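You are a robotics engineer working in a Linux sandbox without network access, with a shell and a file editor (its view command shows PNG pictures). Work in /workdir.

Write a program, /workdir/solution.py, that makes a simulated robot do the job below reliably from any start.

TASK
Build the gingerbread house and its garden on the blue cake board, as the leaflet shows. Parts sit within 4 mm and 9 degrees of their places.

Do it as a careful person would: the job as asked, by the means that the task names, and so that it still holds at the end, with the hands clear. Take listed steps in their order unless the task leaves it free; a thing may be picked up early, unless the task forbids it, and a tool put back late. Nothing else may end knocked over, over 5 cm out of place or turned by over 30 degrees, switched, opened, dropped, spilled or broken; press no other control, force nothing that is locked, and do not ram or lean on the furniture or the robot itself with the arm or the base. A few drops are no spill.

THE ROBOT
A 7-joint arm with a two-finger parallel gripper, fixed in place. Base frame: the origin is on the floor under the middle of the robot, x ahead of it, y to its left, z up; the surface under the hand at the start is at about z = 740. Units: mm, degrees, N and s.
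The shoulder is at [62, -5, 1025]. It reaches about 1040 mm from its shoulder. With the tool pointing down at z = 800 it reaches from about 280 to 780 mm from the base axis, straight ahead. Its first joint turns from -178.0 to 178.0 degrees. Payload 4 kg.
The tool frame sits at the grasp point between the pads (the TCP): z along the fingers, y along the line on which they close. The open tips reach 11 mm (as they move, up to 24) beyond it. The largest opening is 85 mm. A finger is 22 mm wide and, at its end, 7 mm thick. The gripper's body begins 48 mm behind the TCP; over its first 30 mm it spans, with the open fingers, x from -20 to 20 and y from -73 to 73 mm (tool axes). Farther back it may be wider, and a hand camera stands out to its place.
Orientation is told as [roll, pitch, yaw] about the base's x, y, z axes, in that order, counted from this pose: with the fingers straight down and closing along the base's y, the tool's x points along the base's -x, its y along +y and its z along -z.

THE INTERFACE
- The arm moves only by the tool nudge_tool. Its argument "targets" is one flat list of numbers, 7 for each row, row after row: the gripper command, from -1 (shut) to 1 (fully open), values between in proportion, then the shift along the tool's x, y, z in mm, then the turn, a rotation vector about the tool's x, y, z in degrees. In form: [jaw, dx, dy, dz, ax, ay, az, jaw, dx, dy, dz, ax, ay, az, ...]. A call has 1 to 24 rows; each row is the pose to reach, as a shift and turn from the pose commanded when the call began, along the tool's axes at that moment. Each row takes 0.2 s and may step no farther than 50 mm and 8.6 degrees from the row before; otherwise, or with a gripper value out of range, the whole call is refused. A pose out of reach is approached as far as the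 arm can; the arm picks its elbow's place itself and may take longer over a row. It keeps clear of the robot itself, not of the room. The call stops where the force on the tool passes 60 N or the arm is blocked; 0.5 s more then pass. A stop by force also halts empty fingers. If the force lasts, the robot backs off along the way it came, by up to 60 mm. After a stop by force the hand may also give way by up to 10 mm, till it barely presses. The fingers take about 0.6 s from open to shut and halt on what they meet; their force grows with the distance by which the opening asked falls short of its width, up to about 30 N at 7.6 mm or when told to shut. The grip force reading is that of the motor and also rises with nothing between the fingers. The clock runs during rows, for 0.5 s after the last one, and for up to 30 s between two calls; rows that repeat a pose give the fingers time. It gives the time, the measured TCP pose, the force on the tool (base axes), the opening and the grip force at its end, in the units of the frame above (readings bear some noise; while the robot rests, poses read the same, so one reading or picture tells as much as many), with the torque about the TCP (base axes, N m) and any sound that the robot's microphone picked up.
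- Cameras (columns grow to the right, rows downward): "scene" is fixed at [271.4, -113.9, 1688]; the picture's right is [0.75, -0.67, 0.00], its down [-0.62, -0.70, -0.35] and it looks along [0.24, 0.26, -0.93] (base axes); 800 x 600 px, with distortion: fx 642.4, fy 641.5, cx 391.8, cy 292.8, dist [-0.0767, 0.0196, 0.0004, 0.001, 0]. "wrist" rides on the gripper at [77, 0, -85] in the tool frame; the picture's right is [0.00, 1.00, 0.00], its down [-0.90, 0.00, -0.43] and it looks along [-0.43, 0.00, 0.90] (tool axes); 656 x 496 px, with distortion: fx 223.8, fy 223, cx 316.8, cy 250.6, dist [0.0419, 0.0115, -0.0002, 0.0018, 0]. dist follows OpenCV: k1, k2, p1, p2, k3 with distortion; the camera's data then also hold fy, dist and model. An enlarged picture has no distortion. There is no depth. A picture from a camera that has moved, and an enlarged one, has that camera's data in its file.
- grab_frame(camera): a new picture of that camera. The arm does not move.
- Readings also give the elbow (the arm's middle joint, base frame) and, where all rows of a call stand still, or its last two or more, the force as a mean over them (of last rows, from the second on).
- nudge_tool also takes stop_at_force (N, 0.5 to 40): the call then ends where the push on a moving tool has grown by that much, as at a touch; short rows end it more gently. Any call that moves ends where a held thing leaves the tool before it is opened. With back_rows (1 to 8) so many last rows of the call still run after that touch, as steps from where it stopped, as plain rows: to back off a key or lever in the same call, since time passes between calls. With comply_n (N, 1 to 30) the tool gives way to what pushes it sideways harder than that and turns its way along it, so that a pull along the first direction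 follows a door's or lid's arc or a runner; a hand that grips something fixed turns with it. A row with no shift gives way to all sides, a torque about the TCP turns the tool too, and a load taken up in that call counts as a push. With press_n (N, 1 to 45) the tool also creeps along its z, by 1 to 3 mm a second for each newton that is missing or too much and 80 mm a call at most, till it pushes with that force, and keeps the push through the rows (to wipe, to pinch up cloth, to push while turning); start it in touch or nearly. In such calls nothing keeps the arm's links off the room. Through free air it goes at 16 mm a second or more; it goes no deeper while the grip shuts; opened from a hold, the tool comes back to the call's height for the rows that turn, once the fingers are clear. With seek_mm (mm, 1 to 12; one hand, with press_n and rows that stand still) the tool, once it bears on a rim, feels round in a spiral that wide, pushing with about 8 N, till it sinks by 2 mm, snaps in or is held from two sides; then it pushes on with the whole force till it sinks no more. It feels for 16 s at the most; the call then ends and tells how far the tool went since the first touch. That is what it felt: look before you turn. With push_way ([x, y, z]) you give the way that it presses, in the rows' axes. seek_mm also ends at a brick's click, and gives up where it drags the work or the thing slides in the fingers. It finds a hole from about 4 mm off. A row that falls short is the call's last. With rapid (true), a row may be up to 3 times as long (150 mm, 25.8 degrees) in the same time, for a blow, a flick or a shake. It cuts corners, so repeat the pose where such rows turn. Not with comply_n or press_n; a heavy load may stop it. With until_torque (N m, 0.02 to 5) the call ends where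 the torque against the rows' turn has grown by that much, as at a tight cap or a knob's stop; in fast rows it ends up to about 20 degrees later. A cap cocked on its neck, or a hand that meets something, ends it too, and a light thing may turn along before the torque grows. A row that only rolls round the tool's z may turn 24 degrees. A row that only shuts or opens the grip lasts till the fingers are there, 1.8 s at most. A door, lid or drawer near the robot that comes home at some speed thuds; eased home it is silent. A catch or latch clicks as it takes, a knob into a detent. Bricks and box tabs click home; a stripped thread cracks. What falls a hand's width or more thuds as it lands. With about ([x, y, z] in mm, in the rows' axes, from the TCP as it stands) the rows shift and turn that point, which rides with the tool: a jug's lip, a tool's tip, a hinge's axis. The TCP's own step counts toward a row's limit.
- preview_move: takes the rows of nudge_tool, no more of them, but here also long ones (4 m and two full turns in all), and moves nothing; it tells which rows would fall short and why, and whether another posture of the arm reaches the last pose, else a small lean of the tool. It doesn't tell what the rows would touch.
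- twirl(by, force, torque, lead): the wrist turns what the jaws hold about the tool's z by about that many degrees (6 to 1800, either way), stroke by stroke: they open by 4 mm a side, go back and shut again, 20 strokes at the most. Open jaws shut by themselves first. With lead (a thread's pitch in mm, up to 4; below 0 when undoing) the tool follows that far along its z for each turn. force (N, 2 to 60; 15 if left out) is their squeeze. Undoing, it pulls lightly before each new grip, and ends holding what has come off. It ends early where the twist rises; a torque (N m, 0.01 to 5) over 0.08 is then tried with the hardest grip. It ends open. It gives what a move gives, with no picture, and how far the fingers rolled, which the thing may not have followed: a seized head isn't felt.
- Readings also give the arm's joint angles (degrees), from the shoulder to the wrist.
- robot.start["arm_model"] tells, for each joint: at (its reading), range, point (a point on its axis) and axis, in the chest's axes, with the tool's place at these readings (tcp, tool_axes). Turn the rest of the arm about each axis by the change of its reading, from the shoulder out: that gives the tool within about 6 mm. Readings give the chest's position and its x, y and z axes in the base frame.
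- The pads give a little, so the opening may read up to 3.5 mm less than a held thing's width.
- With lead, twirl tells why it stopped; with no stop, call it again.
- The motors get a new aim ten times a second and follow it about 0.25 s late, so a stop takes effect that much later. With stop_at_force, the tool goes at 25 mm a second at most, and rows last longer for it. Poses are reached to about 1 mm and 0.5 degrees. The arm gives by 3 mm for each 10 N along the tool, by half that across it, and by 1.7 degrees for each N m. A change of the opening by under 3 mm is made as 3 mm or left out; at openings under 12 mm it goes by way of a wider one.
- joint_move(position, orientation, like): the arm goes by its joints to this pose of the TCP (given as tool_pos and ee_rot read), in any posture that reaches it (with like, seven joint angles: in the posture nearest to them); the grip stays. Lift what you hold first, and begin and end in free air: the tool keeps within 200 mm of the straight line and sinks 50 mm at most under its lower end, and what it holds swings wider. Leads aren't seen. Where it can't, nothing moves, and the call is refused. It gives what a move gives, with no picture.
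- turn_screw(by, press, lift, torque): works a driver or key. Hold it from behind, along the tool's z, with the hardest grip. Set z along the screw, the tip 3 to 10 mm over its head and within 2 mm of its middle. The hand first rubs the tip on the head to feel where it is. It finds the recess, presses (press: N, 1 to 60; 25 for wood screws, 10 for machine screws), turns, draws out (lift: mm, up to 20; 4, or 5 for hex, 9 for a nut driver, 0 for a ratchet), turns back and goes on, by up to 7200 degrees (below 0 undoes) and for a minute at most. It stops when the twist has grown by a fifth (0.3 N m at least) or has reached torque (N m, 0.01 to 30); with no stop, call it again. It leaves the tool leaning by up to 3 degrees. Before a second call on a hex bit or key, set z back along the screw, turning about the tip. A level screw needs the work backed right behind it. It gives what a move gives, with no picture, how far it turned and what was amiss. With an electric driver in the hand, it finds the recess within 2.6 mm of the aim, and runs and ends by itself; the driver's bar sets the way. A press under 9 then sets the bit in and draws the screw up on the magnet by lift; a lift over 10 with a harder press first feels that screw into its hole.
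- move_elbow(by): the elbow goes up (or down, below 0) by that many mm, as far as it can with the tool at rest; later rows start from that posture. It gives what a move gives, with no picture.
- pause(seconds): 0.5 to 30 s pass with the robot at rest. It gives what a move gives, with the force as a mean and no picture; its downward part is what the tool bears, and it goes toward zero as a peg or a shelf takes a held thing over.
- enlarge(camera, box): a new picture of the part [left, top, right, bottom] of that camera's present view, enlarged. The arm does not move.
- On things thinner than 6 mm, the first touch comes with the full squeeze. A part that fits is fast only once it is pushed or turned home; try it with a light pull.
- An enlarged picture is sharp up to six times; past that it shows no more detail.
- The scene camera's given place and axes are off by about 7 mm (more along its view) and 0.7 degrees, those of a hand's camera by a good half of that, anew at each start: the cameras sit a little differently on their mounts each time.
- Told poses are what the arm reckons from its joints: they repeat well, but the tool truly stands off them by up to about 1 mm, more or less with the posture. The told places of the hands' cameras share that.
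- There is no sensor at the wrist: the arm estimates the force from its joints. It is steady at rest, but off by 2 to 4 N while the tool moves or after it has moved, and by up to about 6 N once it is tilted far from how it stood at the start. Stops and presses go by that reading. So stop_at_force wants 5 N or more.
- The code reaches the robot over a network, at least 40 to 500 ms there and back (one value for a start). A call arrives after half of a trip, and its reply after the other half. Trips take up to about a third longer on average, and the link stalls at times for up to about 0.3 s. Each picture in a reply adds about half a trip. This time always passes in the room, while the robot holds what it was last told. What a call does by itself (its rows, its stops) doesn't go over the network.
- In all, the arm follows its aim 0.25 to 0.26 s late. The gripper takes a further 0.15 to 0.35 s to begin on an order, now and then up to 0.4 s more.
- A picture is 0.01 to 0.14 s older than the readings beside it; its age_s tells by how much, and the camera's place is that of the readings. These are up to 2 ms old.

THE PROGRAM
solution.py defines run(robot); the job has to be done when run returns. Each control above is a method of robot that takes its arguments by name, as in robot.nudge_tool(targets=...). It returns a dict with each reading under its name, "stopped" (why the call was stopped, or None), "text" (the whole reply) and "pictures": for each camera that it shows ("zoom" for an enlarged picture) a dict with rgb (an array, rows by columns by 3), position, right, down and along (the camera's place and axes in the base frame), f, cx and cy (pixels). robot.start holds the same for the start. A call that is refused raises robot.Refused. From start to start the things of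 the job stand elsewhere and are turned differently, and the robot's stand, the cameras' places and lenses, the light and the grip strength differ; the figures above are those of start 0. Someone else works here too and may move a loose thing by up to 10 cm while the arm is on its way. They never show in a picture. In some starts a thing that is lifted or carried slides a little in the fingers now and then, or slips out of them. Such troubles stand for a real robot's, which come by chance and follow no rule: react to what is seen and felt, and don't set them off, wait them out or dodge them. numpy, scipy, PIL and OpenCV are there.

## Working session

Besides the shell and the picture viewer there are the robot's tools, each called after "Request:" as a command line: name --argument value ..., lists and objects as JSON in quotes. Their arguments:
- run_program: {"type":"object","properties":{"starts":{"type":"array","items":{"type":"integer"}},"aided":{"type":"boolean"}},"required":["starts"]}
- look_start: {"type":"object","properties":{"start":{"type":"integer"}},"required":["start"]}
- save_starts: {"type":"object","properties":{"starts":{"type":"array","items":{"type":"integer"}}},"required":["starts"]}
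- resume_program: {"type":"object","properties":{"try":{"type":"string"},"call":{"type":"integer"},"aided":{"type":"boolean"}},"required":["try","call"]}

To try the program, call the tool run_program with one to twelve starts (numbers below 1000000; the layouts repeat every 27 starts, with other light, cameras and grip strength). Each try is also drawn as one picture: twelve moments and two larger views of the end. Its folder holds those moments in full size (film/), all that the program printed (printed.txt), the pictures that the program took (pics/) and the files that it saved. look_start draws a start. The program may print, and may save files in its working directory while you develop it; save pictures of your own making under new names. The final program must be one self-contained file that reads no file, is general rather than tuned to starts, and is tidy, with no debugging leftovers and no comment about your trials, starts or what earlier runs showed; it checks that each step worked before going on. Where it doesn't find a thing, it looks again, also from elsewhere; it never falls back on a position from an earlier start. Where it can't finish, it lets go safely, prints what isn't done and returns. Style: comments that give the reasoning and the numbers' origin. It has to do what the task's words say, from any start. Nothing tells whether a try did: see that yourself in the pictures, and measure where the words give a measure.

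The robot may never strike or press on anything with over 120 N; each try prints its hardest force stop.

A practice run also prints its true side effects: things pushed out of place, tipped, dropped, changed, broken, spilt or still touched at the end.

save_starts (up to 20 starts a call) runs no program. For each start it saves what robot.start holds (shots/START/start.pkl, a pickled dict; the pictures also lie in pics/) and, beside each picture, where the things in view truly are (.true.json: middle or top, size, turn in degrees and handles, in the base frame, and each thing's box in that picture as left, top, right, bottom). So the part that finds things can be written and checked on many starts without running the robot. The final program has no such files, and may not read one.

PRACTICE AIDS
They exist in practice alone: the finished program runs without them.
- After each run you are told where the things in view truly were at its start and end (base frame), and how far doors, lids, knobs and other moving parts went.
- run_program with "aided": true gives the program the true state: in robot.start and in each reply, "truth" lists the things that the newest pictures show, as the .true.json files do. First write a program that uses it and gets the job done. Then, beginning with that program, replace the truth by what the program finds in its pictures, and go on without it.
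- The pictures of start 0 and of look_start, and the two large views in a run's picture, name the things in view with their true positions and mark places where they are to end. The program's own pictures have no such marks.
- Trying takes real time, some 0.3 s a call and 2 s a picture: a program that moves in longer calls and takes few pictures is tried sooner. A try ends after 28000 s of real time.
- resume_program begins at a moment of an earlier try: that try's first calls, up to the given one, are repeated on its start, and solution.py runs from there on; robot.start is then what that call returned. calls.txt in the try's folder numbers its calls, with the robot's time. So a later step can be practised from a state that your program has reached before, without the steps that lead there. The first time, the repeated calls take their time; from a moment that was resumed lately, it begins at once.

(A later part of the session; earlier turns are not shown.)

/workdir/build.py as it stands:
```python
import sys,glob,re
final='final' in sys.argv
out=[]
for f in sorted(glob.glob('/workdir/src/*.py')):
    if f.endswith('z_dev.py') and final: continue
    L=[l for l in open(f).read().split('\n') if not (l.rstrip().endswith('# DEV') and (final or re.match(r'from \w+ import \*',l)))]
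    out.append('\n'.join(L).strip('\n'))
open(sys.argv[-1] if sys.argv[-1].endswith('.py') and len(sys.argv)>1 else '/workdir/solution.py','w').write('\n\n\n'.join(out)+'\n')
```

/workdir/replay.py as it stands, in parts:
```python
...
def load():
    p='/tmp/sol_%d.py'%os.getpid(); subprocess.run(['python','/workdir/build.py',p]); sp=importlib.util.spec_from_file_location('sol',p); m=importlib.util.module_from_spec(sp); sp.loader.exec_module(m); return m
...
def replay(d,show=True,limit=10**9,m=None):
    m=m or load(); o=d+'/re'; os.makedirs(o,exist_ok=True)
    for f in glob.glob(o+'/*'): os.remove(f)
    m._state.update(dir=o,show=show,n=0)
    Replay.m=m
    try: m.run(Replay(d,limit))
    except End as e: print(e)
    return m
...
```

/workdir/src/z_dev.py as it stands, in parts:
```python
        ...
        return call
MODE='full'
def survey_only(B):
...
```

```bash
cd /workdir; cat > /tmp/rp.py <<'EOF'
import sys; sys.path.insert(0,'/workdir')
import replay as R
m=R.load(); m.MODE='fault'
R.replay(sys.argv[1],show=False,m=m,limit=int(sys.argv[2]))
EOF
(python /tmp/rp.py runs/097_start2020 90 > /tmp/r1.txt 2>&1 &) ; python /tmp/rp.py runs/097_start2014 170 > /tmp/r2.txt 2>&1; sleep 3; for s in 2020 2014; do echo == $s; ls runs/097_start$s/re; grep -E "TESTMISS|hold q|SETBACK|stick|seated|left |plan|MOVED|pinch|slid" runs/097_start$s/re/log.txt | grep -v confirm | cut -c1-150; done; tail -3 /tmp/r1.txt /tmp/r2.txt
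```

```text
== 2020
log.txt
[70/50] plan red lollipop 0.00 board w 22 tilts 2.18 0.01
[93/50] pinch 22 2.00 22.30 4.50
[97/50] hold q0.99/0.97 s0.71 n100 [-0.4   0.46 -0.75  0.16  1.11 -0.02] true-est [0.5 0.3 0.1] tilt 2/1 yaw -55.0/35
[97/50] stick [-0.4 -1.6  0. ] 6.88 0.28
[100/50] hold q0.99/0.96 s0.75 n99 [-0.33  0.64 -0.87  0.42  1.11 -0.23] true-est [-0.   0.3 -0.6] tilt 0/1 yaw -55.0/35
[102/51] hold q0.97/0.94 s0.68 n97 [-0.33  0.61 -0.86  0.42  1.13 -0.22] true-est [-0.1  0.4 -0.2] tilt 0/1 yaw -55.0/35
[105/51] TESTMISS red lollipop [4.34 2.49 0.  ]
[108/51] hold q0.87/0.79 s0.51 n89 [-2.48  0.59 -1.59  0.05  7.38 -0.07] true-est [0.3 0.6 4.8] tilt 1/6 yaw -55.0/35
[108/52] SETBACK red lollipop it has missed its socket
[119/56] plan red lollipop 0.00 board w 22 tilts 3.10 0.00
[127/56] hold q0.98/0.85 s0.68 n89 [-3.07  0.58 -1.73  0.01  0.97 -0.01] true-est [ 3.1 -0.6  4.5] tilt 6/6 yaw -56.0/35
[127/56] hold q0.96/0.91 s0.64 n99 [-1.62  0.55 -4.64 -0.06  0.9  -0.15] true-est [ 1.7 -0.2  1.6] tilt 6/6 yaw -56.0/35
[127/57] hold q0.96/0.91 s0.68 n101 [-1.03  0.58 -5.68 -0.02  0.8  -0.22] true-est [ 1.1 -0.1  0.5] tilt 6/6 yaw -56.0/35
[127/57] hold q0.97/0.95 s0.69 n102 [-0.82  0.59 -5.94 -0.    0.73 -0.25] true-est [1.  0.  0.3] tilt 6/7 yaw -56.0/35
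[127/57] stick [0.  0.8 0. ] 6.94 0.27
[130/57] hold q0.97/0.95 s0.71 n100 [-0.64  0.63 -6.16  0.06  0.6  -0.2 ] true-est [0.7 0.  0.9] tilt 0/0 yaw -55.0/35
[132/57] hold q0.96/0.93 s0.67 n98 [-0.62  0.61 -6.12  0.08  0.63 -0.19] true-est [1.1 0.4 0.9] tilt 0/0 yaw -56.0/35
== 2014
log.txt
[82/43] plan red lollipop 0.00 board w 22 tilts 2.32 0.04
[105/43] pinch 22 2.00 22.40 4.20
[110/44] hold q0.97/0.93 s0.74 n98 [-0.28  0.34 -0.06  0.11  1.72 -0.04] true-est [ 0.1 -0.3 -0.2] tilt 2/2 yaw -58.0/32
[110/44] stick [-0.4 -2.   0. ] 6.83 0.27
[113/44] hold q0.98/0.96 s0.74 n97 [-0.21  0.35 -0.15  0.11  1.74  0.  ] true-est [ 0.4  0.3 -0.6] tilt 0/0 yaw -58.0/32
[117/45] hold q0.97/0.93 s0.69 n97 [-0.18  0.36 -0.17  0.14  1.78 -0.  ] true-est [-0.3 -0.4 -0.5] tilt 0/0 yaw -58.0/32
[120/45] TESTMISS red lollipop [3.26 3.79 0.  ]
[124/45] SETBACK red lollipop the arm was stopped: stopped in row 6: the force on the tool changed by as much as was asked; the commanded pose now lie
[124/45] hold q0.98/0.96 s0.58 n86 [-1.92  0.44 -0.97  0.08 -1.44  0.07] true-est [ 2.7 -0.3  2.4] tilt 1/3 yaw -58.0/32
[137/50] plan red lollipop 0.00 board w 22 tilts 2.79 0.00
[146/50] hold q0.98/0.96 s0.76 n94 [-0.58  0.41 -0.38  0.27  0.01  0.  ] true-est [ 0.6 -0.3  0.2] tilt 2/2 yaw -63.0/32
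[146/50] hold q0.98/0.96 s0.77 n94 [-0.28  0.39 -0.82  0.27 -0.06 -0.  ] true-est [ 0.3 -0.3 -0.2] tilt 2/2 yaw -63.0/32
[146/50] hold q0.98/0.96 s0.76 n93 [-0.22  0.39 -0.91  0.26 -0.06 -0.  ] true-est [ 0.3 -0.3 -0.3] tilt 2/2 yaw -63.0/32
[146/51] hold q0.98/0.96 s0.76 n93 [-0.21  0.39 -0.92  0.26 -0.07 -0.  ] true-est [ 0.3 -0.3 -0.3] tilt 2/2 yaw -63.0/32
[146/51] stick [0.8 1.6 0. ] 6.85 0.29
[150/51] hold q0.98/0.96 s0.75 n94 [-0.16  0.36 -0.96  0.25  0.02  0.  ] true-est [ 0.  -0.2 -0.1] tilt 0/0 yaw -63.0/32
[153/52] hold q0.96/0.93 s0.69 n93 [-0.19  0.39 -0.95  0.25 -0.07 -0.  ] true-est [ 0.3  0.3 -0.8] tilt 0/0 yaw -63.0/32
[158/52] hold q0.96/0.91 s0.62 n81 [-0.09  0.41 -1.    0.3  -0.01 -0.01] true-est [ 0.2 -0.4 -0.6] tilt 0/0 yaw -63.0/32
[161/52] seated 1.15 0.14
[165/52] MOVED red lollipop [480.0, 142.0, 788.0] -63.00 4 pic 24
[169/54] left 0.95 3.50 TRUE [1.2 1.7 0.5] tilt 4
[169/54] plan yellow lollipop 0.01 board w 22 tilts 5.21 0.00
[181/55] pinch 22 2.00 22.40 5.80
[185/55] hold q0.98/0.97 s0.69 n97 [-0.46  0.3  -0.    0.09  1.8  -0.09] true-est [ 0.5  0.2 -0.6] tilt 2/2 yaw -58.0/32
[185/55] stick [-0.4 -2.4  0. ] 6.49 0.28
[189/55] hold q0.97/0.93 s0.65 n97 [-0.38  0.4  -0.05  0.23  1.72 -0.03] true-est [ 0.8  0.1 -0.5] tilt 0/1 yaw -58.0/32
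[192/56] hold q0.98/0.96 s0.65 n97 [-0.38  0.41 -0.03  0.24  1.77 -0.04] true-est [ 0.3  0.1 -0.6] tilt 0/1 yaw -58.0/32
[195/56] TESTMISS yellow lollipop [4.96 0.61 0.  ]
[199/56] SETBACK yellow lollipop the arm was stopped: stopped in row 5: the force on the tool changed by as much as was asked; the commanded pose now 
[199/56] hold q0.96/0.89 s0.55 n91 [-1.54  0.44 -0.71  0.61  0.37 -0.  ] true-est [ 1.7 -0.7  1.7] tilt 1/2 yaw -58.0/32
[212/60] plan yellow lollipop 0.00 board w 22 tilts 5.02 0.00
[220/60] hold q0.95/0.88 s0.63 n98 [-1.5   0.39 -0.68  0.6   1.12  0.01] true-est [ 1.2 -0.1  1.4] tilt 1/1 yaw -58.0/32
[220/60] hold q0.96/0.93 s0.68 n97 [-0.64  0.4  -2.02  0.66  0.91 -0.01] true-est [0.4 0.1 0.1] tilt 1/0 yaw -58.0/32
[220/61] hold q0.96/0.93 s0.68 n97 [-0.45  0.38 -2.3   0.65  0.86 -0.02] true-est [ 0.3  0.1 -0.2] tilt 1/0 yaw -58.0/32
[220/61] hold q0.96/0.93 s0.69 n97 [-0.41  0.38 -2.36  0.65  0.85 -0.02] true-est [ 0.2  0.1 -0.2] tilt 1/0 yaw -58.0/32
[220/61] stick [0.8 0.8 0. ] 6.25 0.28
[224/61] hold q0.98/0.96 s0.66 n97 [-0.38  0.39 -2.36  0.67  0.79 -0.01] true-est [ 0.2 -0.2 -0.1] tilt 1/1 yaw -58.0/32
[227/62] hold q0.96/0.93 s0.65 n96 [-0.35  0.39 -2.37  0.69  0.86 -0.02] true-est [ 0.4 -0.7 -0.7] tilt 1/1 yaw -58.0/32tail: option used in invalid context -- 3
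```

```bash
cd /workdir; python build.py; sed -i "s/^MODE='full'/MODE='fault'/" solution.py; grep -n "^MODE" solution.py
```

```text
2588:MODE='fault'
```

Request:
run_program --starts '[2020,2019]' --aided true

```text
start 2020: the program ran to its end; ended at 596 s after 162 calls; force stops 0; side effects: none; picture: runs/098_start2020/film.png
truly, at the start (base frame, mm): blue cake board middle [528.0, 169.0, 754.0], turned 5.0 degrees; gingerbread window gable middle [595.0, 398.0, 803.0], turned -90.0 degrees; gingerbread door gable middle [640.0, 399.0, 803.0], turned -90.0 degrees; gingerbread side piece middle [370.0, 396.0, 781.0], turned -90.0 degrees; gingerbread side piece middle [415.0, 397.0, 781.0], turned -90.0 degrees; gingerbread roof piece middle [472.0, -59.0, 762.0], turned -3.0 degrees; gingerbread roof piece middle [564.0, -63.0, 762.0], turned -3.0 degrees; gingerbread chimney middle [642.0, -67.0, 768.0], turned -93.0 degrees; forked tree half middle [505.0, 398.0, 783.0], turned -90.0 degrees; pointed tree half middle [550.0, 398.0, 793.0], turned -90.0 degrees; gingerbread figure middle [460.0, 397.0, 783.0], turned -90.0 degrees; red lollipop middle [639.0, -114.0, 784.0], turned -93.0 degrees; yellow lollipop middle [613.0, 65.0, 765.0], turned 6.0 degrees; gingerbread fence middle [367.0, -54.0, 766.0], turned -93.0 degrees; gingerbread fence middle [409.0, -56.0, 766.0], turned -93.0 degrees; dolly peg middle [400.0, 501.0, 747.0], turned -85.0 degrees
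truly, at the end (base frame, mm): blue cake board middle [528.0, 169.0, 754.0], turned 5.0 degrees; gingerbread window gable middle [595.0, 398.0, 803.0], turned -90.0 degrees; gingerbread door gable middle [640.0, 399.0, 803.0], turned -90.0 degrees; gingerbread side piece middle [370.0, 396.0, 781.0], turned -90.0 degrees; gingerbread side piece middle [415.0, 397.0, 781.0], turned -90.0 degrees; gingerbread roof piece middle [472.0, -59.0, 762.0], turned -3.0 degrees; gingerbread roof piece middle [564.0, -63.0, 762.0], turned -3.0 degrees; gingerbread chimney middle [642.0, -67.0, 768.0], turned -93.0 degrees; forked tree half middle [505.0, 398.0, 783.0], turned -90.0 degrees; pointed tree half middle [550.0, 398.0, 793.0], turned -90.0 degrees; gingerbread figure middle [460.0, 397.0, 783.0], turned -90.0 degrees; red lollipop middle [510.0, 109.0, 788.0], turned -58.0 degrees; yellow lollipop middle [613.0, 65.0, 765.0], turned 6.0 degrees; gingerbread fence middle [367.0, -54.0, 766.0], turned -93.0 degrees; gingerbread fence middle [409.0, -56.0, 766.0], turned -93.0 degrees
red lollipop: it has missed its socket
red lollipop: it has missed its socket
yellow lollipop: no grip can move the yellow lollipop
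yellow lollipop: no grip can move the yellow lollipop
yellow lollipop: no grip can move the yellow lollipop
yellow lollipop: no grip can move the yellow lollipop
yellow lollipop: no grip can move the yellow lollipop
yellow lollipop: no grip can move the yellow lollipop
yellow lollipop: no grip can move the yellow lollipop
yellow lollipop: no grip can move the yellow lollipop
Stopped: too many setbacks. Not in place: yellow lollipop.

start 2019: the program ran to its end; ended at 362 s after 191 calls; force stops 0; side effects: none; picture: runs/098_start2019/film.png
truly, at the start (base frame, mm): blue cake board middle [317.0, 463.0, 754.0], turned -49.0 degrees; gingerbread window gable middle [242.0, 720.0, 803.0], turned -44.0 degrees; gingerbread door gable middle [273.0, 753.0, 803.0], turned -44.0 degrees; gingerbread side piece middle [87.0, 557.0, 781.0], turned -44.0 degrees; gingerbread side piece middle [118.0, 590.0, 781.0], turned -44.0 degrees; gingerbread roof piece middle [492.0, 325.0, 762.0], turned 45.0 degrees; gingerbread roof piece middle [557.0, 390.0, 762.0], turned 45.0 degrees; gingerbread chimney middle [612.0, 446.0, 768.0], turned -45.0 degrees; forked tree half middle [180.0, 655.0, 783.0], turned -44.0 degrees; pointed tree half middle [211.0, 688.0, 793.0], turned -44.0 degrees; gingerbread figure middle [149.0, 622.0, 783.0], turned -44.0 degrees; red lollipop middle [645.0, 411.0, 784.0], turned -45.0 degrees; yellow lollipop middle [581.0, 479.0, 784.0], turned -45.0 degrees; gingerbread fence middle [418.0, 251.0, 766.0], turned -45.0 degrees; gingerbread fence middle [448.0, 281.0, 766.0], turned -45.0 degrees; flat holder middle [517.0, 350.0, 752.0], turned -45.0 degrees
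truly, at the end (base frame, mm): blue cake board middle [317.0, 463.0, 754.0], turned -49.0 degrees; gingerbread window gable middle [242.0, 720.0, 803.0], turned -44.0 degrees; gingerbread door gable middle [273.0, 753.0, 803.0], turned -44.0 degrees; gingerbread side piece middle [87.0, 557.0, 781.0], turned -44.0 degrees; gingerbread side piece middle [118.0, 590.0, 781.0], turned -44.0 degrees; gingerbread roof piece middle [493.0, 326.0, 762.0], turned 45.0 degrees; gingerbread roof piece middle [557.0, 390.0, 762.0], turned 45.0 degrees; gingerbread chimney middle [612.0, 446.0, 768.0], turned -45.0 degrees; forked tree half middle [180.0, 655.0, 783.0], turned -44.0 degrees; pointed tree half middle [211.0, 688.0, 793.0], turned -44.0 degrees; gingerbread figure middle [149.0, 622.0, 783.0], turned -44.0 degrees; red lollipop middle [259.0, 443.0, 788.0], turned -2.0 degrees; yellow lollipop middle [290.0, 409.0, 788.0], turned 94.0 degrees; gingerbread fence middle [418.0, 251.0, 766.0], turned -45.0 degrees; gingerbread fence middle [448.0, 281.0, 766.0], turned -45.0 degrees
red lollipop: it has missed its socket
red lollipop: it has missed its socket
yellow lollipop: test stop
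yellow lollipop: it has missed its socket
yellow lollipop: the arm was stopped: stopped in row 6: the force on the tool changed by as much as was asked; the commanded pose now lies on the row's line, as far along as the tool got
yellow lollipop: the arm was stopped: stopped in row 5: the force on the tool changed by as much as was asked; the commanded pose now lies on the row's line, as far along as the tool got
All parts are in their places.
```

```bash
cd /workdir; grep -v "   arm " runs/098_start2020/log.txt | grep -v " confirm " | grep -E "TESTMISS|hold q|SETBACK|stick|seated|left |plan|MOVED|pinch|search|study" | cut -c1-170 | tail -40; ls runs/098_start2020
```

```text
[157/44] stick [0.  0.4 0. ] 7.04 0.28
[161/44] hold q0.98/0.97 s0.78 n105 [ -2.72   0.58 -17.28   0.27   2.9    0.15] true-est [-0.4  0.7 -1.4] tilt 0/1 yaw -58.0/35
[163/44] hold q0.96/0.94 s0.72 n105 [ -2.68   0.58 -17.26   0.32   2.95   0.17] true-est [-0.7  1.  -1. ] tilt 0/1 yaw -58.0/35
[168/45] hold q0.95/0.90 s0.62 n89 [ -2.72   0.56 -17.2   -0.33   3.94  -0.01] true-est [-1.3  0.5 -1.2] tilt 1/1 yaw -58.0/35
[170/45] seated 1.89 0.24
[174/45] MOVED red lollipop [510.0, 109.0, 788.0] -58.00 1 pic 31
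[176/46] study red lollipop q0.96/0.94 s0.69 n176 at [510.4 107.7 811.7] ypr [35.2 -0.4  1.1] true-est [ 0.2  0.8 -0.3] tilt 1/1 yaw -58.0/35
[176/46] left 0.76 1.17 TRUE [ 0.9 -0.2  0.5] tilt 1
[184/47] study yellow lollipop q0.98/0.92 s0.63 n231 at [613.7  46.5 750.7] ypr [-87.1 -51.1 179.6] true-est [-0.4 -0.   0.1] tilt 129/129 yaw 6.0/-87
[184/60] plan yellow lollipop 18.56 flat holder w 22.00 tilts 8.86 39.08
[184/76] plan yellow lollipop 19.78 flat holder w 22.00 tilts 8.86 39.08
[184/78] SETBACK yellow lollipop no grip can move the yellow lollipop
[236/83] study yellow lollipop q0.98/0.95 s0.61 n228 at [614.   46.6 750.8] ypr [-87.5 -51.  179.9] true-est [-0.6  0.3  0.2] tilt 129/129 yaw 6.0/-87
[236/95] plan yellow lollipop 18.56 flat holder w 22.00 tilts 9.03 39.08
[236/110] plan yellow lollipop 19.60 flat holder w 22.61 tilts 9.03 41.66
[236/112] SETBACK yellow lollipop no grip can move the yellow lollipop
[289/117] study yellow lollipop q0.97/0.95 s0.63 n226 at [613.8  46.5 750.2] ypr [-87.5 -51.  179.9] true-est [-0.1  0.1 -0.2] tilt 129/129 yaw 6.0/-88
[289/129] plan yellow lollipop 18.59 flat holder w 22.00 tilts 8.97 39.08
[289/143] plan yellow lollipop 19.55 flat holder w 22.61 tilts 8.97 41.66
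[289/145] SETBACK yellow lollipop no grip can move the yellow lollipop
[339/150] study yellow lollipop q0.97/0.95 s0.61 n233 at [613.9  46.4 750.7] ypr [-87.5 -51.1 179.9] true-est [-0.6  0.1 -0. ] tilt 129/129 yaw 6.0/-88
[339/162] plan yellow lollipop 18.56 flat holder w 22.00 tilts 8.93 39.08
[339/177] plan yellow lollipop 19.48 flat holder w 22.61 tilts 8.93 41.66
[339/178] SETBACK yellow lollipop no grip can move the yellow lollipop
[390/183] study yellow lollipop q0.98/0.96 s0.62 n227 at [613.8  46.6 750.6] ypr [-87.6 -51.  180. ] true-est [-0.4  0.   0.1] tilt 129/129 yaw 6.0/-88
[390/195] plan yellow lollipop 18.57 flat holder w 22.00 tilts 8.98 39.08
[390/216] plan yellow lollipop 19.71 flat holder w 22.61 tilts 8.98 41.66
[390/217] SETBACK yellow lollipop no grip can move the yellow lollipop
[443/222] study yellow lollipop q0.98/0.97 s0.62 n229 at [613.8  46.5 750.5] ypr [-87.5 -51.  179.9] true-est [-0.4 -0.  -0.1] tilt 129/129 yaw 6.0/-87
[443/235] plan yellow lollipop 18.57 flat holder w 22.00 tilts 8.95 39.08
[443/255] plan yellow lollipop 19.60 flat holder w 22.61 tilts 8.95 41.66
[443/256] SETBACK yellow lollipop no grip can move the yellow lollipop
[496/262] study yellow lollipop q0.97/0.96 s0.62 n223 at [613.8  46.5 750.4] ypr [-87.6 -51.  179.9] true-est [-0.3  0.1 -0.1] tilt 129/129 yaw 6.0/-88
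[496/274] plan yellow lollipop 18.58 flat holder w 22.00 tilts 8.99 39.08
[496/293] plan yellow lollipop 19.61 flat holder w 22.61 tilts 8.99 41.66
[496/295] SETBACK yellow lollipop no grip can move the yellow lollipop
[549/300] study yellow lollipop q0.97/0.94 s0.61 n222 at [613.9  46.5 750.7] ypr [ -87.8  -51.  -179.9] true-est [-0.6  0.1  0. ] tilt 129/129 yaw 6.0/-88
[549/312] plan yellow lollipop 18.56 flat holder w 22.00 tilts 8.97 39.08
[549/332] plan yellow lollipop 19.53 flat holder w 22.61 tilts 8.97 41.66
[549/333] SETBACK yellow lollipop no grip can move the yellow lollipop
calls.txt
film
film.png
log.txt
pics
printed.txt
solution.py
tape.txt
```

View /workdir/runs/098_start2020/film.png

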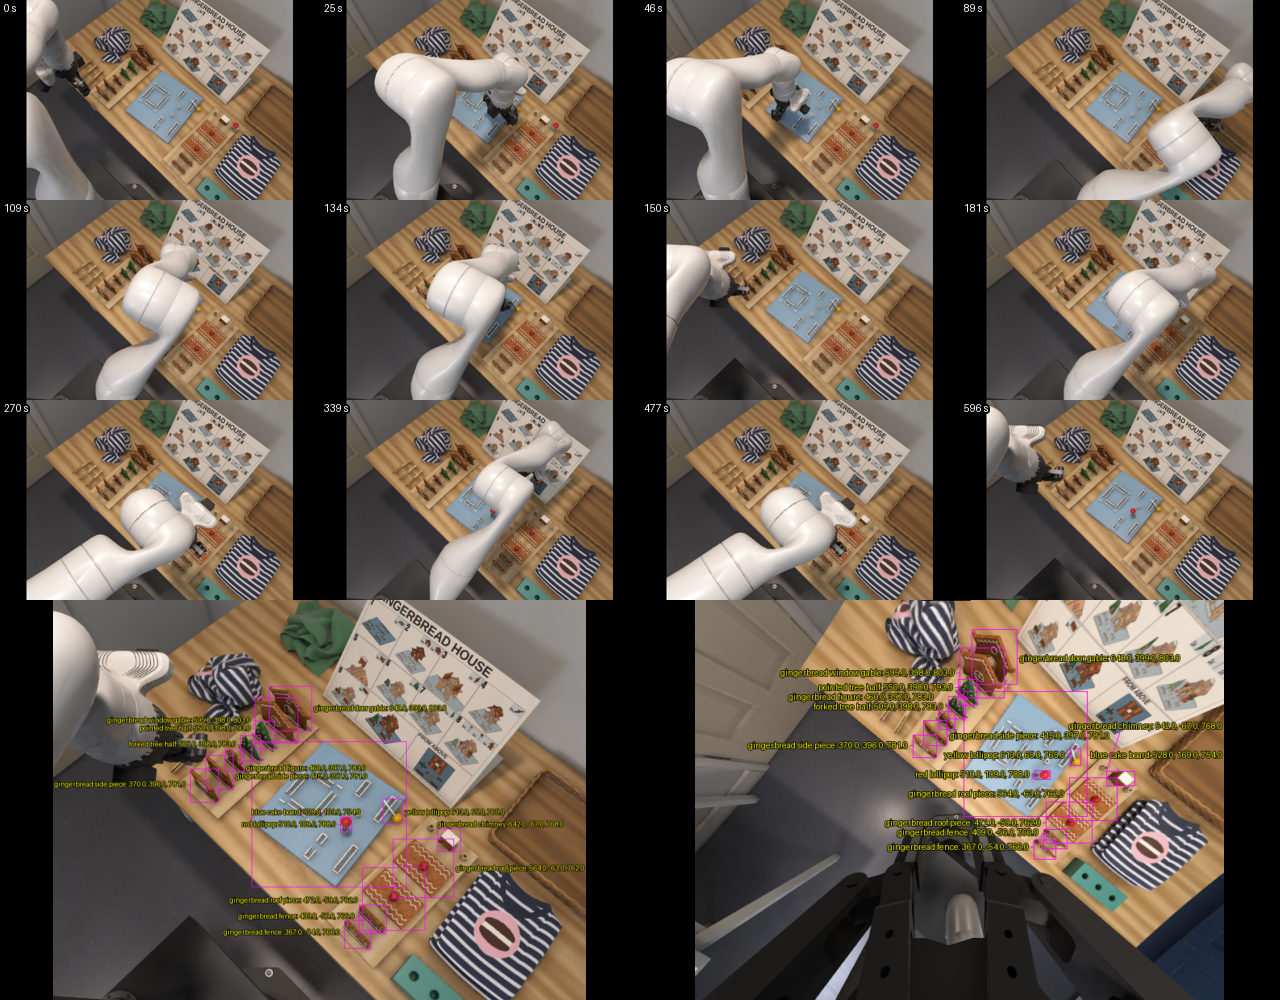

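```bash
cd /workdir; python build.py final; wc -l solution.py; python dev/unused.py solution.py; grep -nE "DEV|log\(|show\(|true_off|_state|MODE|truth|open\(" solution.py | head; awk 'length>120' solution.py | wc -l; python -c "import ast;ast.parse(open('solution.py').read())"; mkdir -p bak/src_099; cp src/*.py bak/src_099/; cp solution.py bak/solution_final_099.py; diff bak/solution_final_088.py solution.py
```

```text
2476 solution.py
unused def run 2469
2477 lines
480:# Colours as ranges of u = log(red / green) and v = log(green / blue), which
577:            log = np.log(self.smooth(1.0) + 6)
1983:        # log(red / blue) is about -0.33 for the board and 0 for the stick.
0
1097c1097,1099
< FACES = Contact((0.75, 0.85, 0.95), (1.7, 1.7, 1.2), (0.3, 0.4, 0.3))
---
> # The first closing on a part may be off by half a millimetre, enough to set off the jaws' 20 N.
> # Those that follow a touch are steady, so on gingerbread the first one is only a touch.
> FACES = Contact((0.4, 0.75, 0.85, 0.95), (1.7, 1.7, 1.7, 1.2), (0.3, 0.4, 0.3))
1101,1102c1103,1104
< BLOCK = Contact((0.9, 0.95, 0.95, 0.95, 0.95, 1.9), (1.7, 1.7, 1.7, 1.5, 1.2, 1.2), (0.5, 3, 0.5))
< KNOB = Contact(BLOCK.steps, (2.2, 2.0, 1.8, 1.6, 1.2, 1.2), (1, 3, 3))     # it tapers, and a roof is heavy
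---
> BLOCK = Contact((0.45, 0.8, 0.9, 0.95, 0.95, 0.95, 1.9), (1.7, 1.7, 1.7, 1.7, 1.5, 1.2, 1.2), (0.5, 3, 0.5))
> KNOB = Contact(BLOCK.steps, (2.2, 2.2, 2.0, 1.8, 1.6, 1.2, 1.2), (1, 3, 3))     # it tapers, and a roof is heavy
1954c1956
<     def true_stick(self, view):
---
>     def true_stick(self, view, pushed):
1957c1959
<         bench = self.bench
---
>         bench, tool = self.bench, view.T @ inv(self.arm.camera)
1960c1962,1970
<         tool = view.T @ inv(self.arm.camera)
---
>         # A push drives the head straight up, which the picture can't tell from a shift to the side.
>         # The rise is taken by least squares, given that it is likely to be four times such a shift.
>         for _ in range(3 if pushed else 0):
>             before, head = ((tool @ T)[:3, 3] for T in (bench.gripped, bench.in_hand))
>             sight = unit(head - view.eye)
>             up = Z - sight[2] * sight
>             rise = (head - before) @ up / (up @ up + 1 / 4 ** 2)
>             bench.gripped = inv(tool) @ shifted(tool @ bench.gripped, rise * Z)
>             self.check_hold(view)
1976,1977c1986,1987
<         before = view.cover([view.screens[0], (Solid(bench.held.solid.shapes[:2]), tool @ bench.in_hand)])
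<         free = np.float32(cv2.distanceTransform(1 - before, cv2.DIST_L2, 3) > 0.5 * view.scale(head))
---
>         hidden = view.cover([view.screens[0], (Solid(bench.held.solid.shapes[:2]), tool @ bench.in_hand)])
>         free = np.float32(cv2.distanceTransform(1 - hidden, cv2.DIST_L2, 3) > 0.5 * view.scale(head))
2135c2145
<     def stopovers(self, part):
---
>     def stopovers(self, part, stances=None):
2137c2147
<         of the flat holder, if possible its middle."""
---
>         of the flat holder, if possible its middle; there in a steady stance, unless others are given."""
2146c2156
<                 places = spun(part.solid.middle * [1, 1, 0], [x * X], 45, kind.steady)
---
>                 places = spun(part.solid.middle * [1, 1, 0], [x * X], 45, stances or kind.steady)
2170c2180
<     def aside(self, part, limit=DEAREST):
---
>     def aside(self, part, limit=DEAREST, stances=None):
2173c2183
<         for base, place in self.stopovers(part):
---
>         for base, place in self.stopovers(part, stances):
2176a2187,2192
>     def anyhow(self, part):
>         """For a held part that can't be put down at rest, such as a lollipop held from above:
>         it is leant over on its foot as far as the arm allows, and left to topple the rest of the way."""
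>         moves = (self.aside(part, stances=[pose(y=slant)]) for slant in (65, 55, 40, 20))
>         return next(filter(None, moves), None)
> 
2189a2206,2213
>         limit = cost - 2 * REGRIP
> 
>         def eased(other, T):
>             now, other.T = other.T, T
>             move = self.plan(part, limit)
>             other.T = now
>             return move
> 
2191,2194c2215,2217
<             T, other.T = other.T, None
<             freed = self.plan(part, cost - 2 * REGRIP)
<             other.T = T
<             if freed and self.aside(other, cost - 2 * REGRIP):
---
>             # It must not be just as much in the way where it would be put.
>             move = eased(other, None) and self.aside(other, limit)
>             if move and eased(other, move.base.T @ move.place):
2222c2245
<         self.jolted = False       # the held part may have shifted in the fingers
---
>         self.jolts = 0            # how often the held part may have been shifted in the fingers
2238c2261
<         self.jolted = self.checked = False
---
>         self.jolts, self.checked = 0, False
2268c2291
<             self.jolted = True
---
>             self.jolts += 1
2285c2308
<             self.jolted = True
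---
>             self.jolts += 1
2303c2326
<             self.finder.true_stick(self.look_at_load())
---
>             self.finder.true_stick(self.look_at_load(), pushed=self.jolts > 0)
2344c2367
<                 self.jolted = True
---
>                 self.jolts += 1
2377,2379c2400,2403
<             # Put down, it can be measured well and be taken anew.
<             due = part is self.undone()[0] and not (self.jolted or blocker)
<             self.carry(part, due and planner.plan(part) or planner.aside(part))
---
>             # After a jolt it is best put down, to be measured well and taken anew. If its grip doesn't
>             # allow that, it is aimed again as it is held; the pads are long enough for two slides of 8 mm.
>             onward = part is self.undone()[0] and not blocker and self.jolts <= 2 and planner.plan(part)
>             self.carry(part, not self.jolts and onward or planner.aside(part) or onward or planner.anyhow(part))
2427,2428c2451,2452
<         """Put down what is in the hand, if need be just where it is, and move the hand up."""
<         arm, bench = self.arm, self.bench
---
>         """Put down what is in the hand, if need be just as it is held, and move the hand up."""
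>         arm, bench, planner = self.arm, self.bench, self.planner
2431,2436c2455,2463
<                 self.carry(bench.held, self.planner.aside(bench.held))
<         if bench.held:
<             lowest = apply(arm.T, bench.moving_points())[:, 2].min()
<             with contextlib.suppress(Setback):
<                 arm.follow([shifted(arm.aim, (TABLE_TOP - lowest) * Z)], 6, stop_at_force=TOUCH)
<         with contextlib.suppress(Setback):
---
>                 self.carry(bench.held, planner.aside(bench.held) or planner.anyhow(bench.held))
>         with contextlib.suppress(*TROUBLE):
>             if bench.held:
>                 # The hand may be beyond the table's edge, so it first goes over the flat holder.
>                 points = apply(arm.T, bench.moving_points())
>                 down = shifted(arm.T, bench.flat.T[:3, 3] - points[points[:, 2].argmin()])
>                 bench.travel(shifted(down, 70 * Z))
>                 with contextlib.suppress(Setback):
>                     arm.follow([down], 6, stop_at_force=TOUCH)
```

Request:
run_program --starts '[2045,2046,2047,2023,2024,2025]'

```text
start 2045: the program ran to its end; ended at 787 s after 342 calls; force stops 0; side effects: none; picture: runs/099_start2045/film.png
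truly, at the start (base frame, mm): blue cake board middle [588.0, 310.0, 754.0], turned -93.0 degrees; gingerbread window gable middle [580.0, 548.0, 803.0], turned -87.0 degrees; gingerbread door gable middle [625.0, 550.0, 803.0], turned -87.0 degrees; gingerbread side piece middle [355.0, 536.0, 781.0], turned -87.0 degrees; gingerbread side piece middle [400.0, 538.0, 781.0], turned -87.0 degrees; gingerbread roof piece middle [478.0, 82.0, 762.0], turned 0.0 degrees; gingerbread roof piece middle [570.0, 82.0, 762.0], turned 0.0 degrees; gingerbread chimney middle [705.0, 79.0, 756.0], turned -11.0 degrees; forked tree half middle [490.0, 543.0, 783.0], turned -87.0 degrees; pointed tree half middle [535.0, 546.0, 793.0], turned -87.0 degrees; gingerbread figure middle [445.0, 541.0, 783.0], turned -87.0 degrees; red lollipop middle [376.0, 143.0, 757.0], turned -68.0 degrees; yellow lollipop middle [650.0, 127.0, 784.0], turned -90.0 degrees; gingerbread fence middle [373.0, 82.0, 766.0], turned -90.0 degrees; gingerbread fence middle [415.0, 82.0, 766.0], turned -90.0 degrees; slotted holder middle [490.0, 543.0, 749.0], turned -87.0 degrees
truly, at the end (base frame, mm): blue cake board middle [588.0, 310.0, 754.0], turned -93.0 degrees; gingerbread window gable middle [679.0, 304.0, 807.0], turned -93.0 degrees; gingerbread door gable middle [601.0, 309.0, 807.0], turned -93.0 degrees; gingerbread side piece middle [643.0, 351.0, 785.0], turned 177.0 degrees; gingerbread roof piece middle [643.0, 344.0, 847.0], turned 87.0 degrees; gingerbread roof piece middle [639.0, 269.0, 847.0], turned 87.0 degrees; gingerbread chimney middle [639.0, 306.0, 876.0], turned -93.0 degrees; forked tree half middle [561.0, 398.0, 787.0], turned -93.0 degrees; pointed tree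 half middle [561.0, 398.0, 797.0], turned 177.0 degrees; gingerbread figure middle [554.0, 229.0, 787.0], turned -93.0 degrees; red lollipop middle [529.0, 335.0, 788.0], turned 136.0 degrees; yellow lollipop middle [530.0, 288.0, 788.0], turned -77.0 degrees; gingerbread fence middle [494.0, 387.0, 770.0], turned -93.0 degrees; gingerbread fence middle [487.0, 243.0, 770.0], turned -93.0 degrees
right roof: it isn't where it was
All parts are in their places.

start 2046: the program ran to its end; ended at 616 s after 281 calls; force stops 0; side effects: none; picture: runs/099_start2046/film.png
truly, at the start (base frame, mm): blue cake board middle [317.0, 463.0, 754.0], turned -49.0 degrees; gingerbread window gable middle [242.0, 720.0, 803.0], turned -44.0 degrees; gingerbread door gable middle [273.0, 753.0, 803.0], turned -44.0 degrees; gingerbread side piece middle [87.0, 557.0, 781.0], turned -44.0 degrees; gingerbread side piece middle [118.0, 590.0, 781.0], turned -44.0 degrees; gingerbread roof piece middle [492.0, 325.0, 762.0], turned 45.0 degrees; gingerbread roof piece middle [557.0, 390.0, 762.0], turned 45.0 degrees; gingerbread chimney middle [612.0, 446.0, 768.0], turned -45.0 degrees; forked tree half middle [180.0, 655.0, 783.0], turned -44.0 degrees; pointed tree half middle [211.0, 688.0, 793.0], turned -44.0 degrees; gingerbread figure middle [149.0, 622.0, 783.0], turned -44.0 degrees; red lollipop middle [645.0, 411.0, 784.0], turned -45.0 degrees; yellow lollipop middle [581.0, 479.0, 784.0], turned -45.0 degrees; gingerbread fence middle [418.0, 251.0, 766.0], turned -45.0 degrees; gingerbread fence middle [448.0, 281.0, 766.0], turned -45.0 degrees; flat holder middle [517.0, 350.0, 752.0], turned -45.0 degrees
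truly, at the end (base frame, mm): blue cake board middle [317.0, 463.0, 754.0], turned -49.0 degrees; gingerbread window gable middle [386.0, 523.0, 807.0], turned -49.0 degrees; gingerbread door gable middle [327.0, 472.0, 807.0], turned -49.0 degrees; gingerbread roof piece middle [333.0, 526.0, 847.0], turned 131.0 degrees; gingerbread roof piece middle [381.0, 469.0, 847.0], turned 131.0 degrees; gingerbread chimney middle [356.0, 497.0, 875.0], turned 131.0 degrees; forked tree half middle [236.0, 509.0, 787.0], turned -49.0 degrees; pointed tree half middle [235.0, 510.0, 797.0], turned -139.0 degrees; gingerbread figure middle [349.0, 381.0, 787.0], turned -49.0 degrees; red lollipop middle [257.0, 444.0, 788.0], turned -4.0 degrees; yellow lollipop middle [291.0, 405.0, 788.0], turned -34.0 degrees; gingerbread fence middle [195.0, 453.0, 770.0], turned 131.0 degrees; gingerbread fence middle [290.0, 345.0, 770.0], turned 131.0 degrees
All parts are in their places.

start 2047: the program ran to its end; ended at 659 s after 297 calls; force stops 0; side effects: none; picture: runs/099_start2047/film.png
truly, at the start (base frame, mm): blue cake board middle [528.0, 169.0, 754.0], turned 5.0 degrees; gingerbread window gable middle [594.0, 399.0, 803.0], turned -89.0 degrees; gingerbread door gable middle [639.0, 399.0, 803.0], turned -89.0 degrees; gingerbread side piece middle [369.0, 397.0, 781.0], turned -89.0 degrees; gingerbread side piece middle [414.0, 397.0, 781.0], turned -89.0 degrees; gingerbread roof piece middle [472.0, -59.0, 762.0], turned -3.0 degrees; gingerbread roof piece middle [564.0, -63.0, 762.0], turned -3.0 degrees; gingerbread chimney middle [642.0, -66.0, 768.0], turned -93.0 degrees; forked tree half middle [504.0, 398.0,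 783.0], turned -89.0 degrees; pointed tree half middle [549.0, 398.0, 793.0], turned -89.0 degrees; gingerbread figure middle [459.0, 397.0, 783.0], turned -89.0 degrees; red lollipop middle [639.0, -114.0, 784.0], turned -92.0 degrees; yellow lollipop middle [613.0, 66.0, 765.0], turned 6.0 degrees; gingerbread fence middle [367.0, -54.0, 766.0], turned -93.0 degrees; gingerbread fence middle [409.0, -56.0, 766.0], turned -93.0 degrees; slotted holder middle [504.0, 398.0, 749.0], turned -89.0 degrees
truly, at the end (base frame, mm): blue cake board middle [528.0, 169.0, 754.0], turned 5.0 degrees; gingerbread window gable middle [521.0, 260.0, 807.0], turned -175.0 degrees; gingerbread door gable middle [527.0, 182.0, 807.0], turned -175.0 degrees; gingerbread side piece middle [480.0, 218.0, 785.0], turned -85.0 degrees; gingerbread side piece middle [567.0, 226.0, 785.0], turned -85.0 degrees; gingerbread roof piece middle [486.0, 218.0, 847.0], turned 4.0 degrees; gingerbread roof piece middle [561.0, 225.0, 847.0], turned 4.0 degrees; gingerbread chimney middle [525.0, 221.0, 876.0], turned 4.0 degrees; forked tree half middle [444.0, 129.0, 787.0], turned -175.0 degrees; pointed tree half middle [444.0, 130.0, 797.0], turned -85.0 degrees; gingerbread figure middle [612.0, 146.0, 787.0], turned -175.0 degrees; red lollipop middle [512.0, 110.0, 788.0], turned -55.0 degrees; yellow lollipop middle [556.0, 111.0, 788.0], turned -158.0 degrees; gingerbread fence middle [465.0, 65.0, 770.0], turned 5.0 degrees; gingerbread fence middle [608.0, 78.0, 770.0], turned 5.0 degrees; slotted holder middle [504.0, 398.0, 749.0], turned -89.0 degrees
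All parts are in their places.

start 2023: the program ran to its end; ended at 631 s after 276 calls; force stops 0; side effects: none; picture: runs/099_start2023/film.png
truly, at the start (base frame, mm): blue cake board middle [461.0, 269.0, 754.0], turned 173.0 degrees; gingerbread window gable middle [553.0, 491.0, 803.0], turned -89.0 degrees; gingerbread door gable middle [598.0, 492.0, 803.0], turned -89.0 degrees; gingerbread side piece middle [328.0, 487.0, 781.0], turned -89.0 degrees; gingerbread side piece middle [373.0, 488.0, 781.0], turned -89.0 degrees; gingerbread roof piece middle [421.0, 48.0, 762.0], turned -1.0 degrees; gingerbread roof piece middle [513.0, 45.0, 762.0], turned -1.0 degrees; gingerbread chimney middle [591.0, 44.0, 768.0], turned -91.0 degrees; forked tree half middle [463.0, 490.0, 783.0], turned -89.0 degrees; pointed tree half middle [508.0, 490.0, 793.0], turned -89.0 degrees; gingerbread figure middle [418.0, 489.0, 783.0], turned -89.0 degrees; red lollipop middle [589.0, -4.0, 784.0], turned -91.0 degrees; yellow lollipop middle [593.0, 89.0, 784.0], turned -91.0 degrees; gingerbread fence middle [316.0, 50.0, 766.0], turned -91.0 degrees; gingerbread fence middle [358.0, 49.0, 766.0], turned -91.0 degrees; flat holder middle [456.0, 47.0, 752.0], turned -91.0 degrees
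truly, at the end (base frame, mm): blue cake board middle [461.0, 269.0, 754.0], turned 173.0 degrees; gingerbread window gable middle [449.0, 179.0, 807.0], turned 173.0 degrees; gingerbread door gable middle [459.0, 257.0, 807.0], turned 173.0 degrees; gingerbread roof piece middle [491.0, 213.0, 847.0], turned -7.0 degrees; gingerbread roof piece middle [417.0, 223.0, 847.0], turned -7.0 degrees; gingerbread chimney middle [454.0, 217.0, 875.0], turned 173.0 degrees; forked tree half middle [552.0, 290.0, 787.0], turned 172.0 degrees; pointed tree half middle [552.0, 290.0, 797.0], turned -97.0 degrees; gingerbread figure middle [383.0, 310.0, 787.0], turned 172.0 degrees; red lollipop middle [492.0, 326.0, 788.0], turned -52.0 degrees; yellow lollipop middle [445.0, 332.0, 788.0], turned -67.0 degrees; gingerbread fence middle [546.0, 357.0, 770.0], turned 173.0 degrees; gingerbread fence middle [402.0, 376.0, 770.0], turned 173.0 degrees; flat holder middle [456.0, 47.0, 752.0], turned -91.0 degrees; peg block middle [330.0, -130.0, 760.0], turned -90.0 degrees; folded t-shirt middle [513.0, -153.0, 771.0], turned -89.0 degrees
All parts are in their places.

start 2024: the program ran to its end; ended at 613 s after 276 calls; force stops 0; side effects: none; picture: runs/099_start2024/film.png
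truly, at the start (base frame, mm): blue cake board middle [541.0, 258.0, 754.0], turned -84.0 degrees; gingerbread window gable middle [603.0, 488.0, 803.0], turned -90.0 degrees; gingerbread door gable middle [648.0, 488.0, 803.0], turned -90.0 degrees; gingerbread side piece middle [378.0, 488.0, 781.0], turned -90.0 degrees; gingerbread side piece middle [423.0, 488.0, 781.0], turned -90.0 degrees; gingerbread roof piece middle [478.0, 32.0, 762.0], turned 0.0 degrees; gingerbread roof piece middle [570.0, 32.0, 762.0], turned 0.0 degrees; gingerbread chimney middle [648.0, 32.0, 768.0], turned -90.0 degrees; forked tree half middle [513.0, 488.0, 783.0], turned -90.0 degrees; pointed tree half middle [558.0, 488.0, 793.0], turned -90.0 degrees; gingerbread figure middle [468.0, 488.0, 783.0], turned -90.0 degrees; red lollipop middle [647.0, -16.0, 784.0], turned -90.0 degrees; yellow lollipop middle [650.0, 77.0, 784.0], turned -90.0 degrees; gingerbread fence middle [373.0, 32.0, 766.0], turned -90.0 degrees; gingerbread fence middle [415.0, 32.0, 766.0], turned -90.0 degrees; folded t-shirt middle [563.0, -153.0, 771.0], turned -89.0 degrees
truly, at the end (base frame, mm): blue cake board middle [541.0, 258.0, 754.0], turned -84.0 degrees; gingerbread window gable middle [631.0, 267.0, 807.0], turned -84.0 degrees; gingerbread door gable middle [553.0, 259.0, 807.0], turned -84.0 degrees; gingerbread roof piece middle [588.0, 300.0, 847.0], turned 96.0 degrees; gingerbread roof piece middle [597.0, 226.0, 847.0], turned 96.0 degrees; gingerbread chimney middle [592.0, 263.0, 875.0], turned -84.0 degrees; forked tree half middle [500.0, 342.0, 787.0], turned -84.0 degrees; pointed tree half middle [500.0, 342.0, 797.0], turned -174.0 degrees; gingerbread figure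 middle [519.0, 173.0, 787.0], turned -84.0 degrees; red lollipop middle [478.0, 275.0, 788.0], turned -54.0 degrees; yellow lollipop middle [483.0, 229.0, 788.0], turned -69.0 degrees; gingerbread fence middle [435.0, 320.0, 770.0], turned -84.0 degrees; gingerbread fence middle [451.0, 176.0, 770.0], turned -84.0 degrees; slotted holder middle [513.0, 488.0, 749.0], turned -90.0 degrees; flat holder middle [513.0, 32.0, 752.0], turned -90.0 degrees; dolly peg middle [400.0, 601.0, 747.0], turned -85.0 degrees
All parts are in their places.

start 2025: the program ran to its end; ended at 703 s after 338 calls; force stops 0; side effects: none; picture: runs/099_start2025/film.png
truly, at the start (base frame, mm): blue cake board middle [528.0, 159.0, 754.0], turned -86.0 degrees; gingerbread window gable middle [572.0, 387.0, 803.0], turned -90.0 degrees; gingerbread door gable middle [617.0, 387.0, 803.0], turned -90.0 degrees; gingerbread side piece middle [347.0, 389.0, 781.0], turned -90.0 degrees; gingerbread side piece middle [392.0, 389.0, 781.0], turned -90.0 degrees; gingerbread roof piece middle [428.0, -68.0, 762.0], turned 0.0 degrees; gingerbread roof piece middle [520.0, -68.0, 762.0], turned 0.0 degrees; gingerbread chimney middle [655.0, -57.0, 751.0], turned 106.0 degrees; forked tree half middle [482.0, 388.0, 783.0], turned -90.0 degrees; pointed tree half middle [527.0, 388.0, 793.0], turned -90.0 degrees; gingerbread figure middle [437.0, 388.0, 783.0], turned -90.0 degrees; red lollipop middle [582.0, -93.0, 758.0], turned -14.0 degrees; yellow lollipop middle [600.0, -23.0, 784.0], turned -90.0 degrees; gingerbread fence middle [323.0, -68.0, 766.0], turned -90.0 degrees; gingerbread fence middle [365.0, -68.0, 766.0], turned -90.0 degrees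; slotted holder middle [482.0, 388.0, 749.0], turned -90.0 degrees
truly, at the end (base frame, mm): blue cake board middle [528.0, 159.0, 754.0], turned -86.0 degrees; gingerbread window gable middle [619.0, 166.0, 807.0], turned -86.0 degrees; gingerbread door gable middle [541.0, 160.0, 807.0], turned -86.0 degrees; gingerbread roof piece middle [579.0, 200.0, 847.0], turned -86.0 degrees; gingerbread roof piece middle [583.0, 126.0, 847.0], turned 94.0 degrees; gingerbread chimney middle [580.0, 163.0, 875.0], turned 94.0 degrees; forked tree half middle [490.0, 245.0, 787.0], turned -86.0 degrees; pointed tree half middle [490.0, 245.0, 797.0], turned -176.0 degrees; gingerbread figure middle [505.0, 74.0, 787.0], turned -86.0 degrees; red lollipop middle [470.0, 180.0, 788.0], turned 146.0 degrees; yellow lollipop middle [475.0, 132.0, 788.0], turned -85.0 degrees; gingerbread fence middle [425.0, 223.0, 770.0], turned 94.0 degrees; gingerbread fence middle [436.0, 80.0, 770.0], turned 94.0 degrees; slotted holder middle [482.0, 388.0, 749.0], turned -90.0 degrees; dolly peg middle [350.0, 501.0, 747.0], turned -85.0 degrees
right roof: it isn't where it was
yellow lollipop: the arm was stopped: stopped in row 6: the force on the tool changed by as much as was asked; the commanded pose now lies on the row's line, as far along as the tool got
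All parts are in their places.
```

```bash
cd /workdir; cat dev/endcheck.py; cat > /tmp/e099.txt <<'EOF'
2045: B 588 310 754 -93; W 679 304 807 -93; D 601 309 807 -93; S 643 351 785 177; R 643 344 847 87; R 639 269 847 87; C 639 306 876 -93; TF 561 398 787 -93; TP 561 398 797 177; M 554 229 787 -93; LR 529 335 788 0; LY 530 288 788 0; F 494 387 770 -93; F 487 243 770 -93
2046: B 317 463 754 -49; W 386 523 807 -49; D 327 472 807 -49; R 333 526 847 131; R 381 469 847 131; C 356 497 875 131; TF 236 509 787 -49; TP 235 510 797 -139; M 349 381 787 -49; LR 257 444 788 0; LY 291 405 788 0; F 195 453 770 131; F 290 345 770 131
2047: B 528 169 754 5; W 521 260 807 -175; D 527 182 807 -175; S 480 218 785 -85; S 567 226 785 -85; R 486 218 847 4; R 561 225 847 4; C 525 221 876 4; TF 444 129 787 -175; TP 444 130 797 -85; M 612 146 787 -175; LR 512 110 788 0; LY 556 111 788 0; F 465 65 770 5; F 608 78 770 5
2023: B 461 269 754 173; W 449 179 807 173; D 459 257 807 173; R 491 213 847 -7; R 417 223 847 -7; C 454 217 875 173; TF 552 290 787 172; TP 552 290 797 -97; M 383 310 787 172; LR 492 326 788 0; LY 445 332 788 0; F 546 357 770 173; F 402 376 770 173
2024: B 541 258 754 -84; W 631 267 807 -84; D 553 259 807 -84; R 588 300 847 96; R 597 226 847 96; C 592 263 875 -84; TF 500 342 787 -84; TP 500 342 797 -174; M 519 173 787 -84; LR 478 275 788 0; LY 483 229 788 0; F 435 320 770 -84; F 451 176 770 -84
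2025: B 528 159 754 -86; W 619 166 807 -86; D 541 160 807 -86; R 579 200 847 -86; R 583 126 847 94; C 580 163 875 94; TF 490 245 787 -86; TP 490 245 797 -176; M 505 74 787 -86; LR 470 180 788 0; LY 475 132 788 0; F 425 223 770 94; F 436 80 770 94
EOF
python dev/endcheck.py < /tmp/e099.txt
```

```text
"""usage: endcheck.py < lines 'start: name x y z turn; ...' (board first)"""
import sys,numpy as np
G={'W':[(0,91,807,0)],'D':[(0,13,807,0)],'S':[(-44,52,785,90),(44,52,785,90)],'R':[(-37.5,52,847,0),(37.5,52,847,0)],
   'C':[(0,52,875,0)],'TF':[(-88,-32,787,0)],'TP':[(-88,-32,797,90)],'M':[(82,-30,787,0)],'LR':[(-24,-58,788,None)],'LY':[(24,-58,788,None)],
   'F':[(-72,-98,770,0),(72,-98,770,0)]}
for line in sys.stdin:
    if not line.strip(): continue
    s,rest=line.split(':'); items=[i.split() for i in rest.split(';')]
    b=np.array(items[0][1:],float); a=np.radians(b[3]); R=np.array([[np.cos(a),np.sin(a)],[-np.sin(a),np.cos(a)]])
    out=[];worst=(0,0)
    for it in items[1:]:
        v=np.array(it[1:],float); p=np.r_[R@(v[:2]-b[:2]),v[2]]
        d,g=min(((np.linalg.norm(p-g[:3]),g) for g in G[it[0]]),key=lambda x:x[0])
        t=0 if g[3] is None else abs((v[3]-b[3]-g[3]+90)%180-90)
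        out.append(f'{it[0]} {d:.1f}/{t:.0f}'); worst=(max(worst[0],d),max(worst[1],t))
    print(s,'worst %.1f mm %.0f deg |'%worst,', '.join(out))
2045 worst 3.1 mm 0 deg | W 1.2/0, D 0.3/0, S 0.8/0, R 1.3/0, R 1.3/0, C 1.9/0, TF 1.6/0, TP 1.6/0, M 0.7/0, LR 3.1/0, LY 1.6/0, F 0.1/0, F 0.7/0
2046 worst 2.7 mm 0 deg | W 0.4/0, D 0.5/0, R 1.5/0, R 0.2/0, C 0.3/0, TF 1.1/0, TP 1.6/0, M 0.9/0, LR 1.1/0, LY 2.7/0, F 0.8/0, F 0.7/0
2047 worst 3.0 mm 1 deg | W 1.0/0, D 0.1/0, S 1.1/0, S 1.4/0, R 0.5/1, R 0.9/1, C 1.8/1, TF 1.0/0, TP 1.0/0, M 0.4/0, LR 3.0/0, LY 2.5/0, F 0.2/0, F 0.4/0
2023 worst 2.6 mm 1 deg | W 1.0/0, D 1.0/0, R 0.9/0, R 1.1/0, C 0.8/0, TF 0.2/1, TP 0.2/0, M 1.3/1, LR 2.4/0, LY 2.6/0, F 1.7/0, F 1.1/0
2024 worst 3.0 mm 0 deg | W 0.7/0, D 1.0/0, R 1.1/0, R 0.4/0, C 0.8/0, TF 0.2/0, TP 0.2/0, M 0.8/0, LR 2.9/0, LY 3.0/0, F 1.2/0, F 0.2/0
2025 worst 3.3 mm 0 deg | W 0.7/0, D 0.1/0, R 1.7/0, R 0.9/0, C 0.4/0, TF 0.5/0, TP 0.5/0, M 1.6/0, LR 1.9/0, LY 3.3/0, F 1.0/0, F 0.8/0
```

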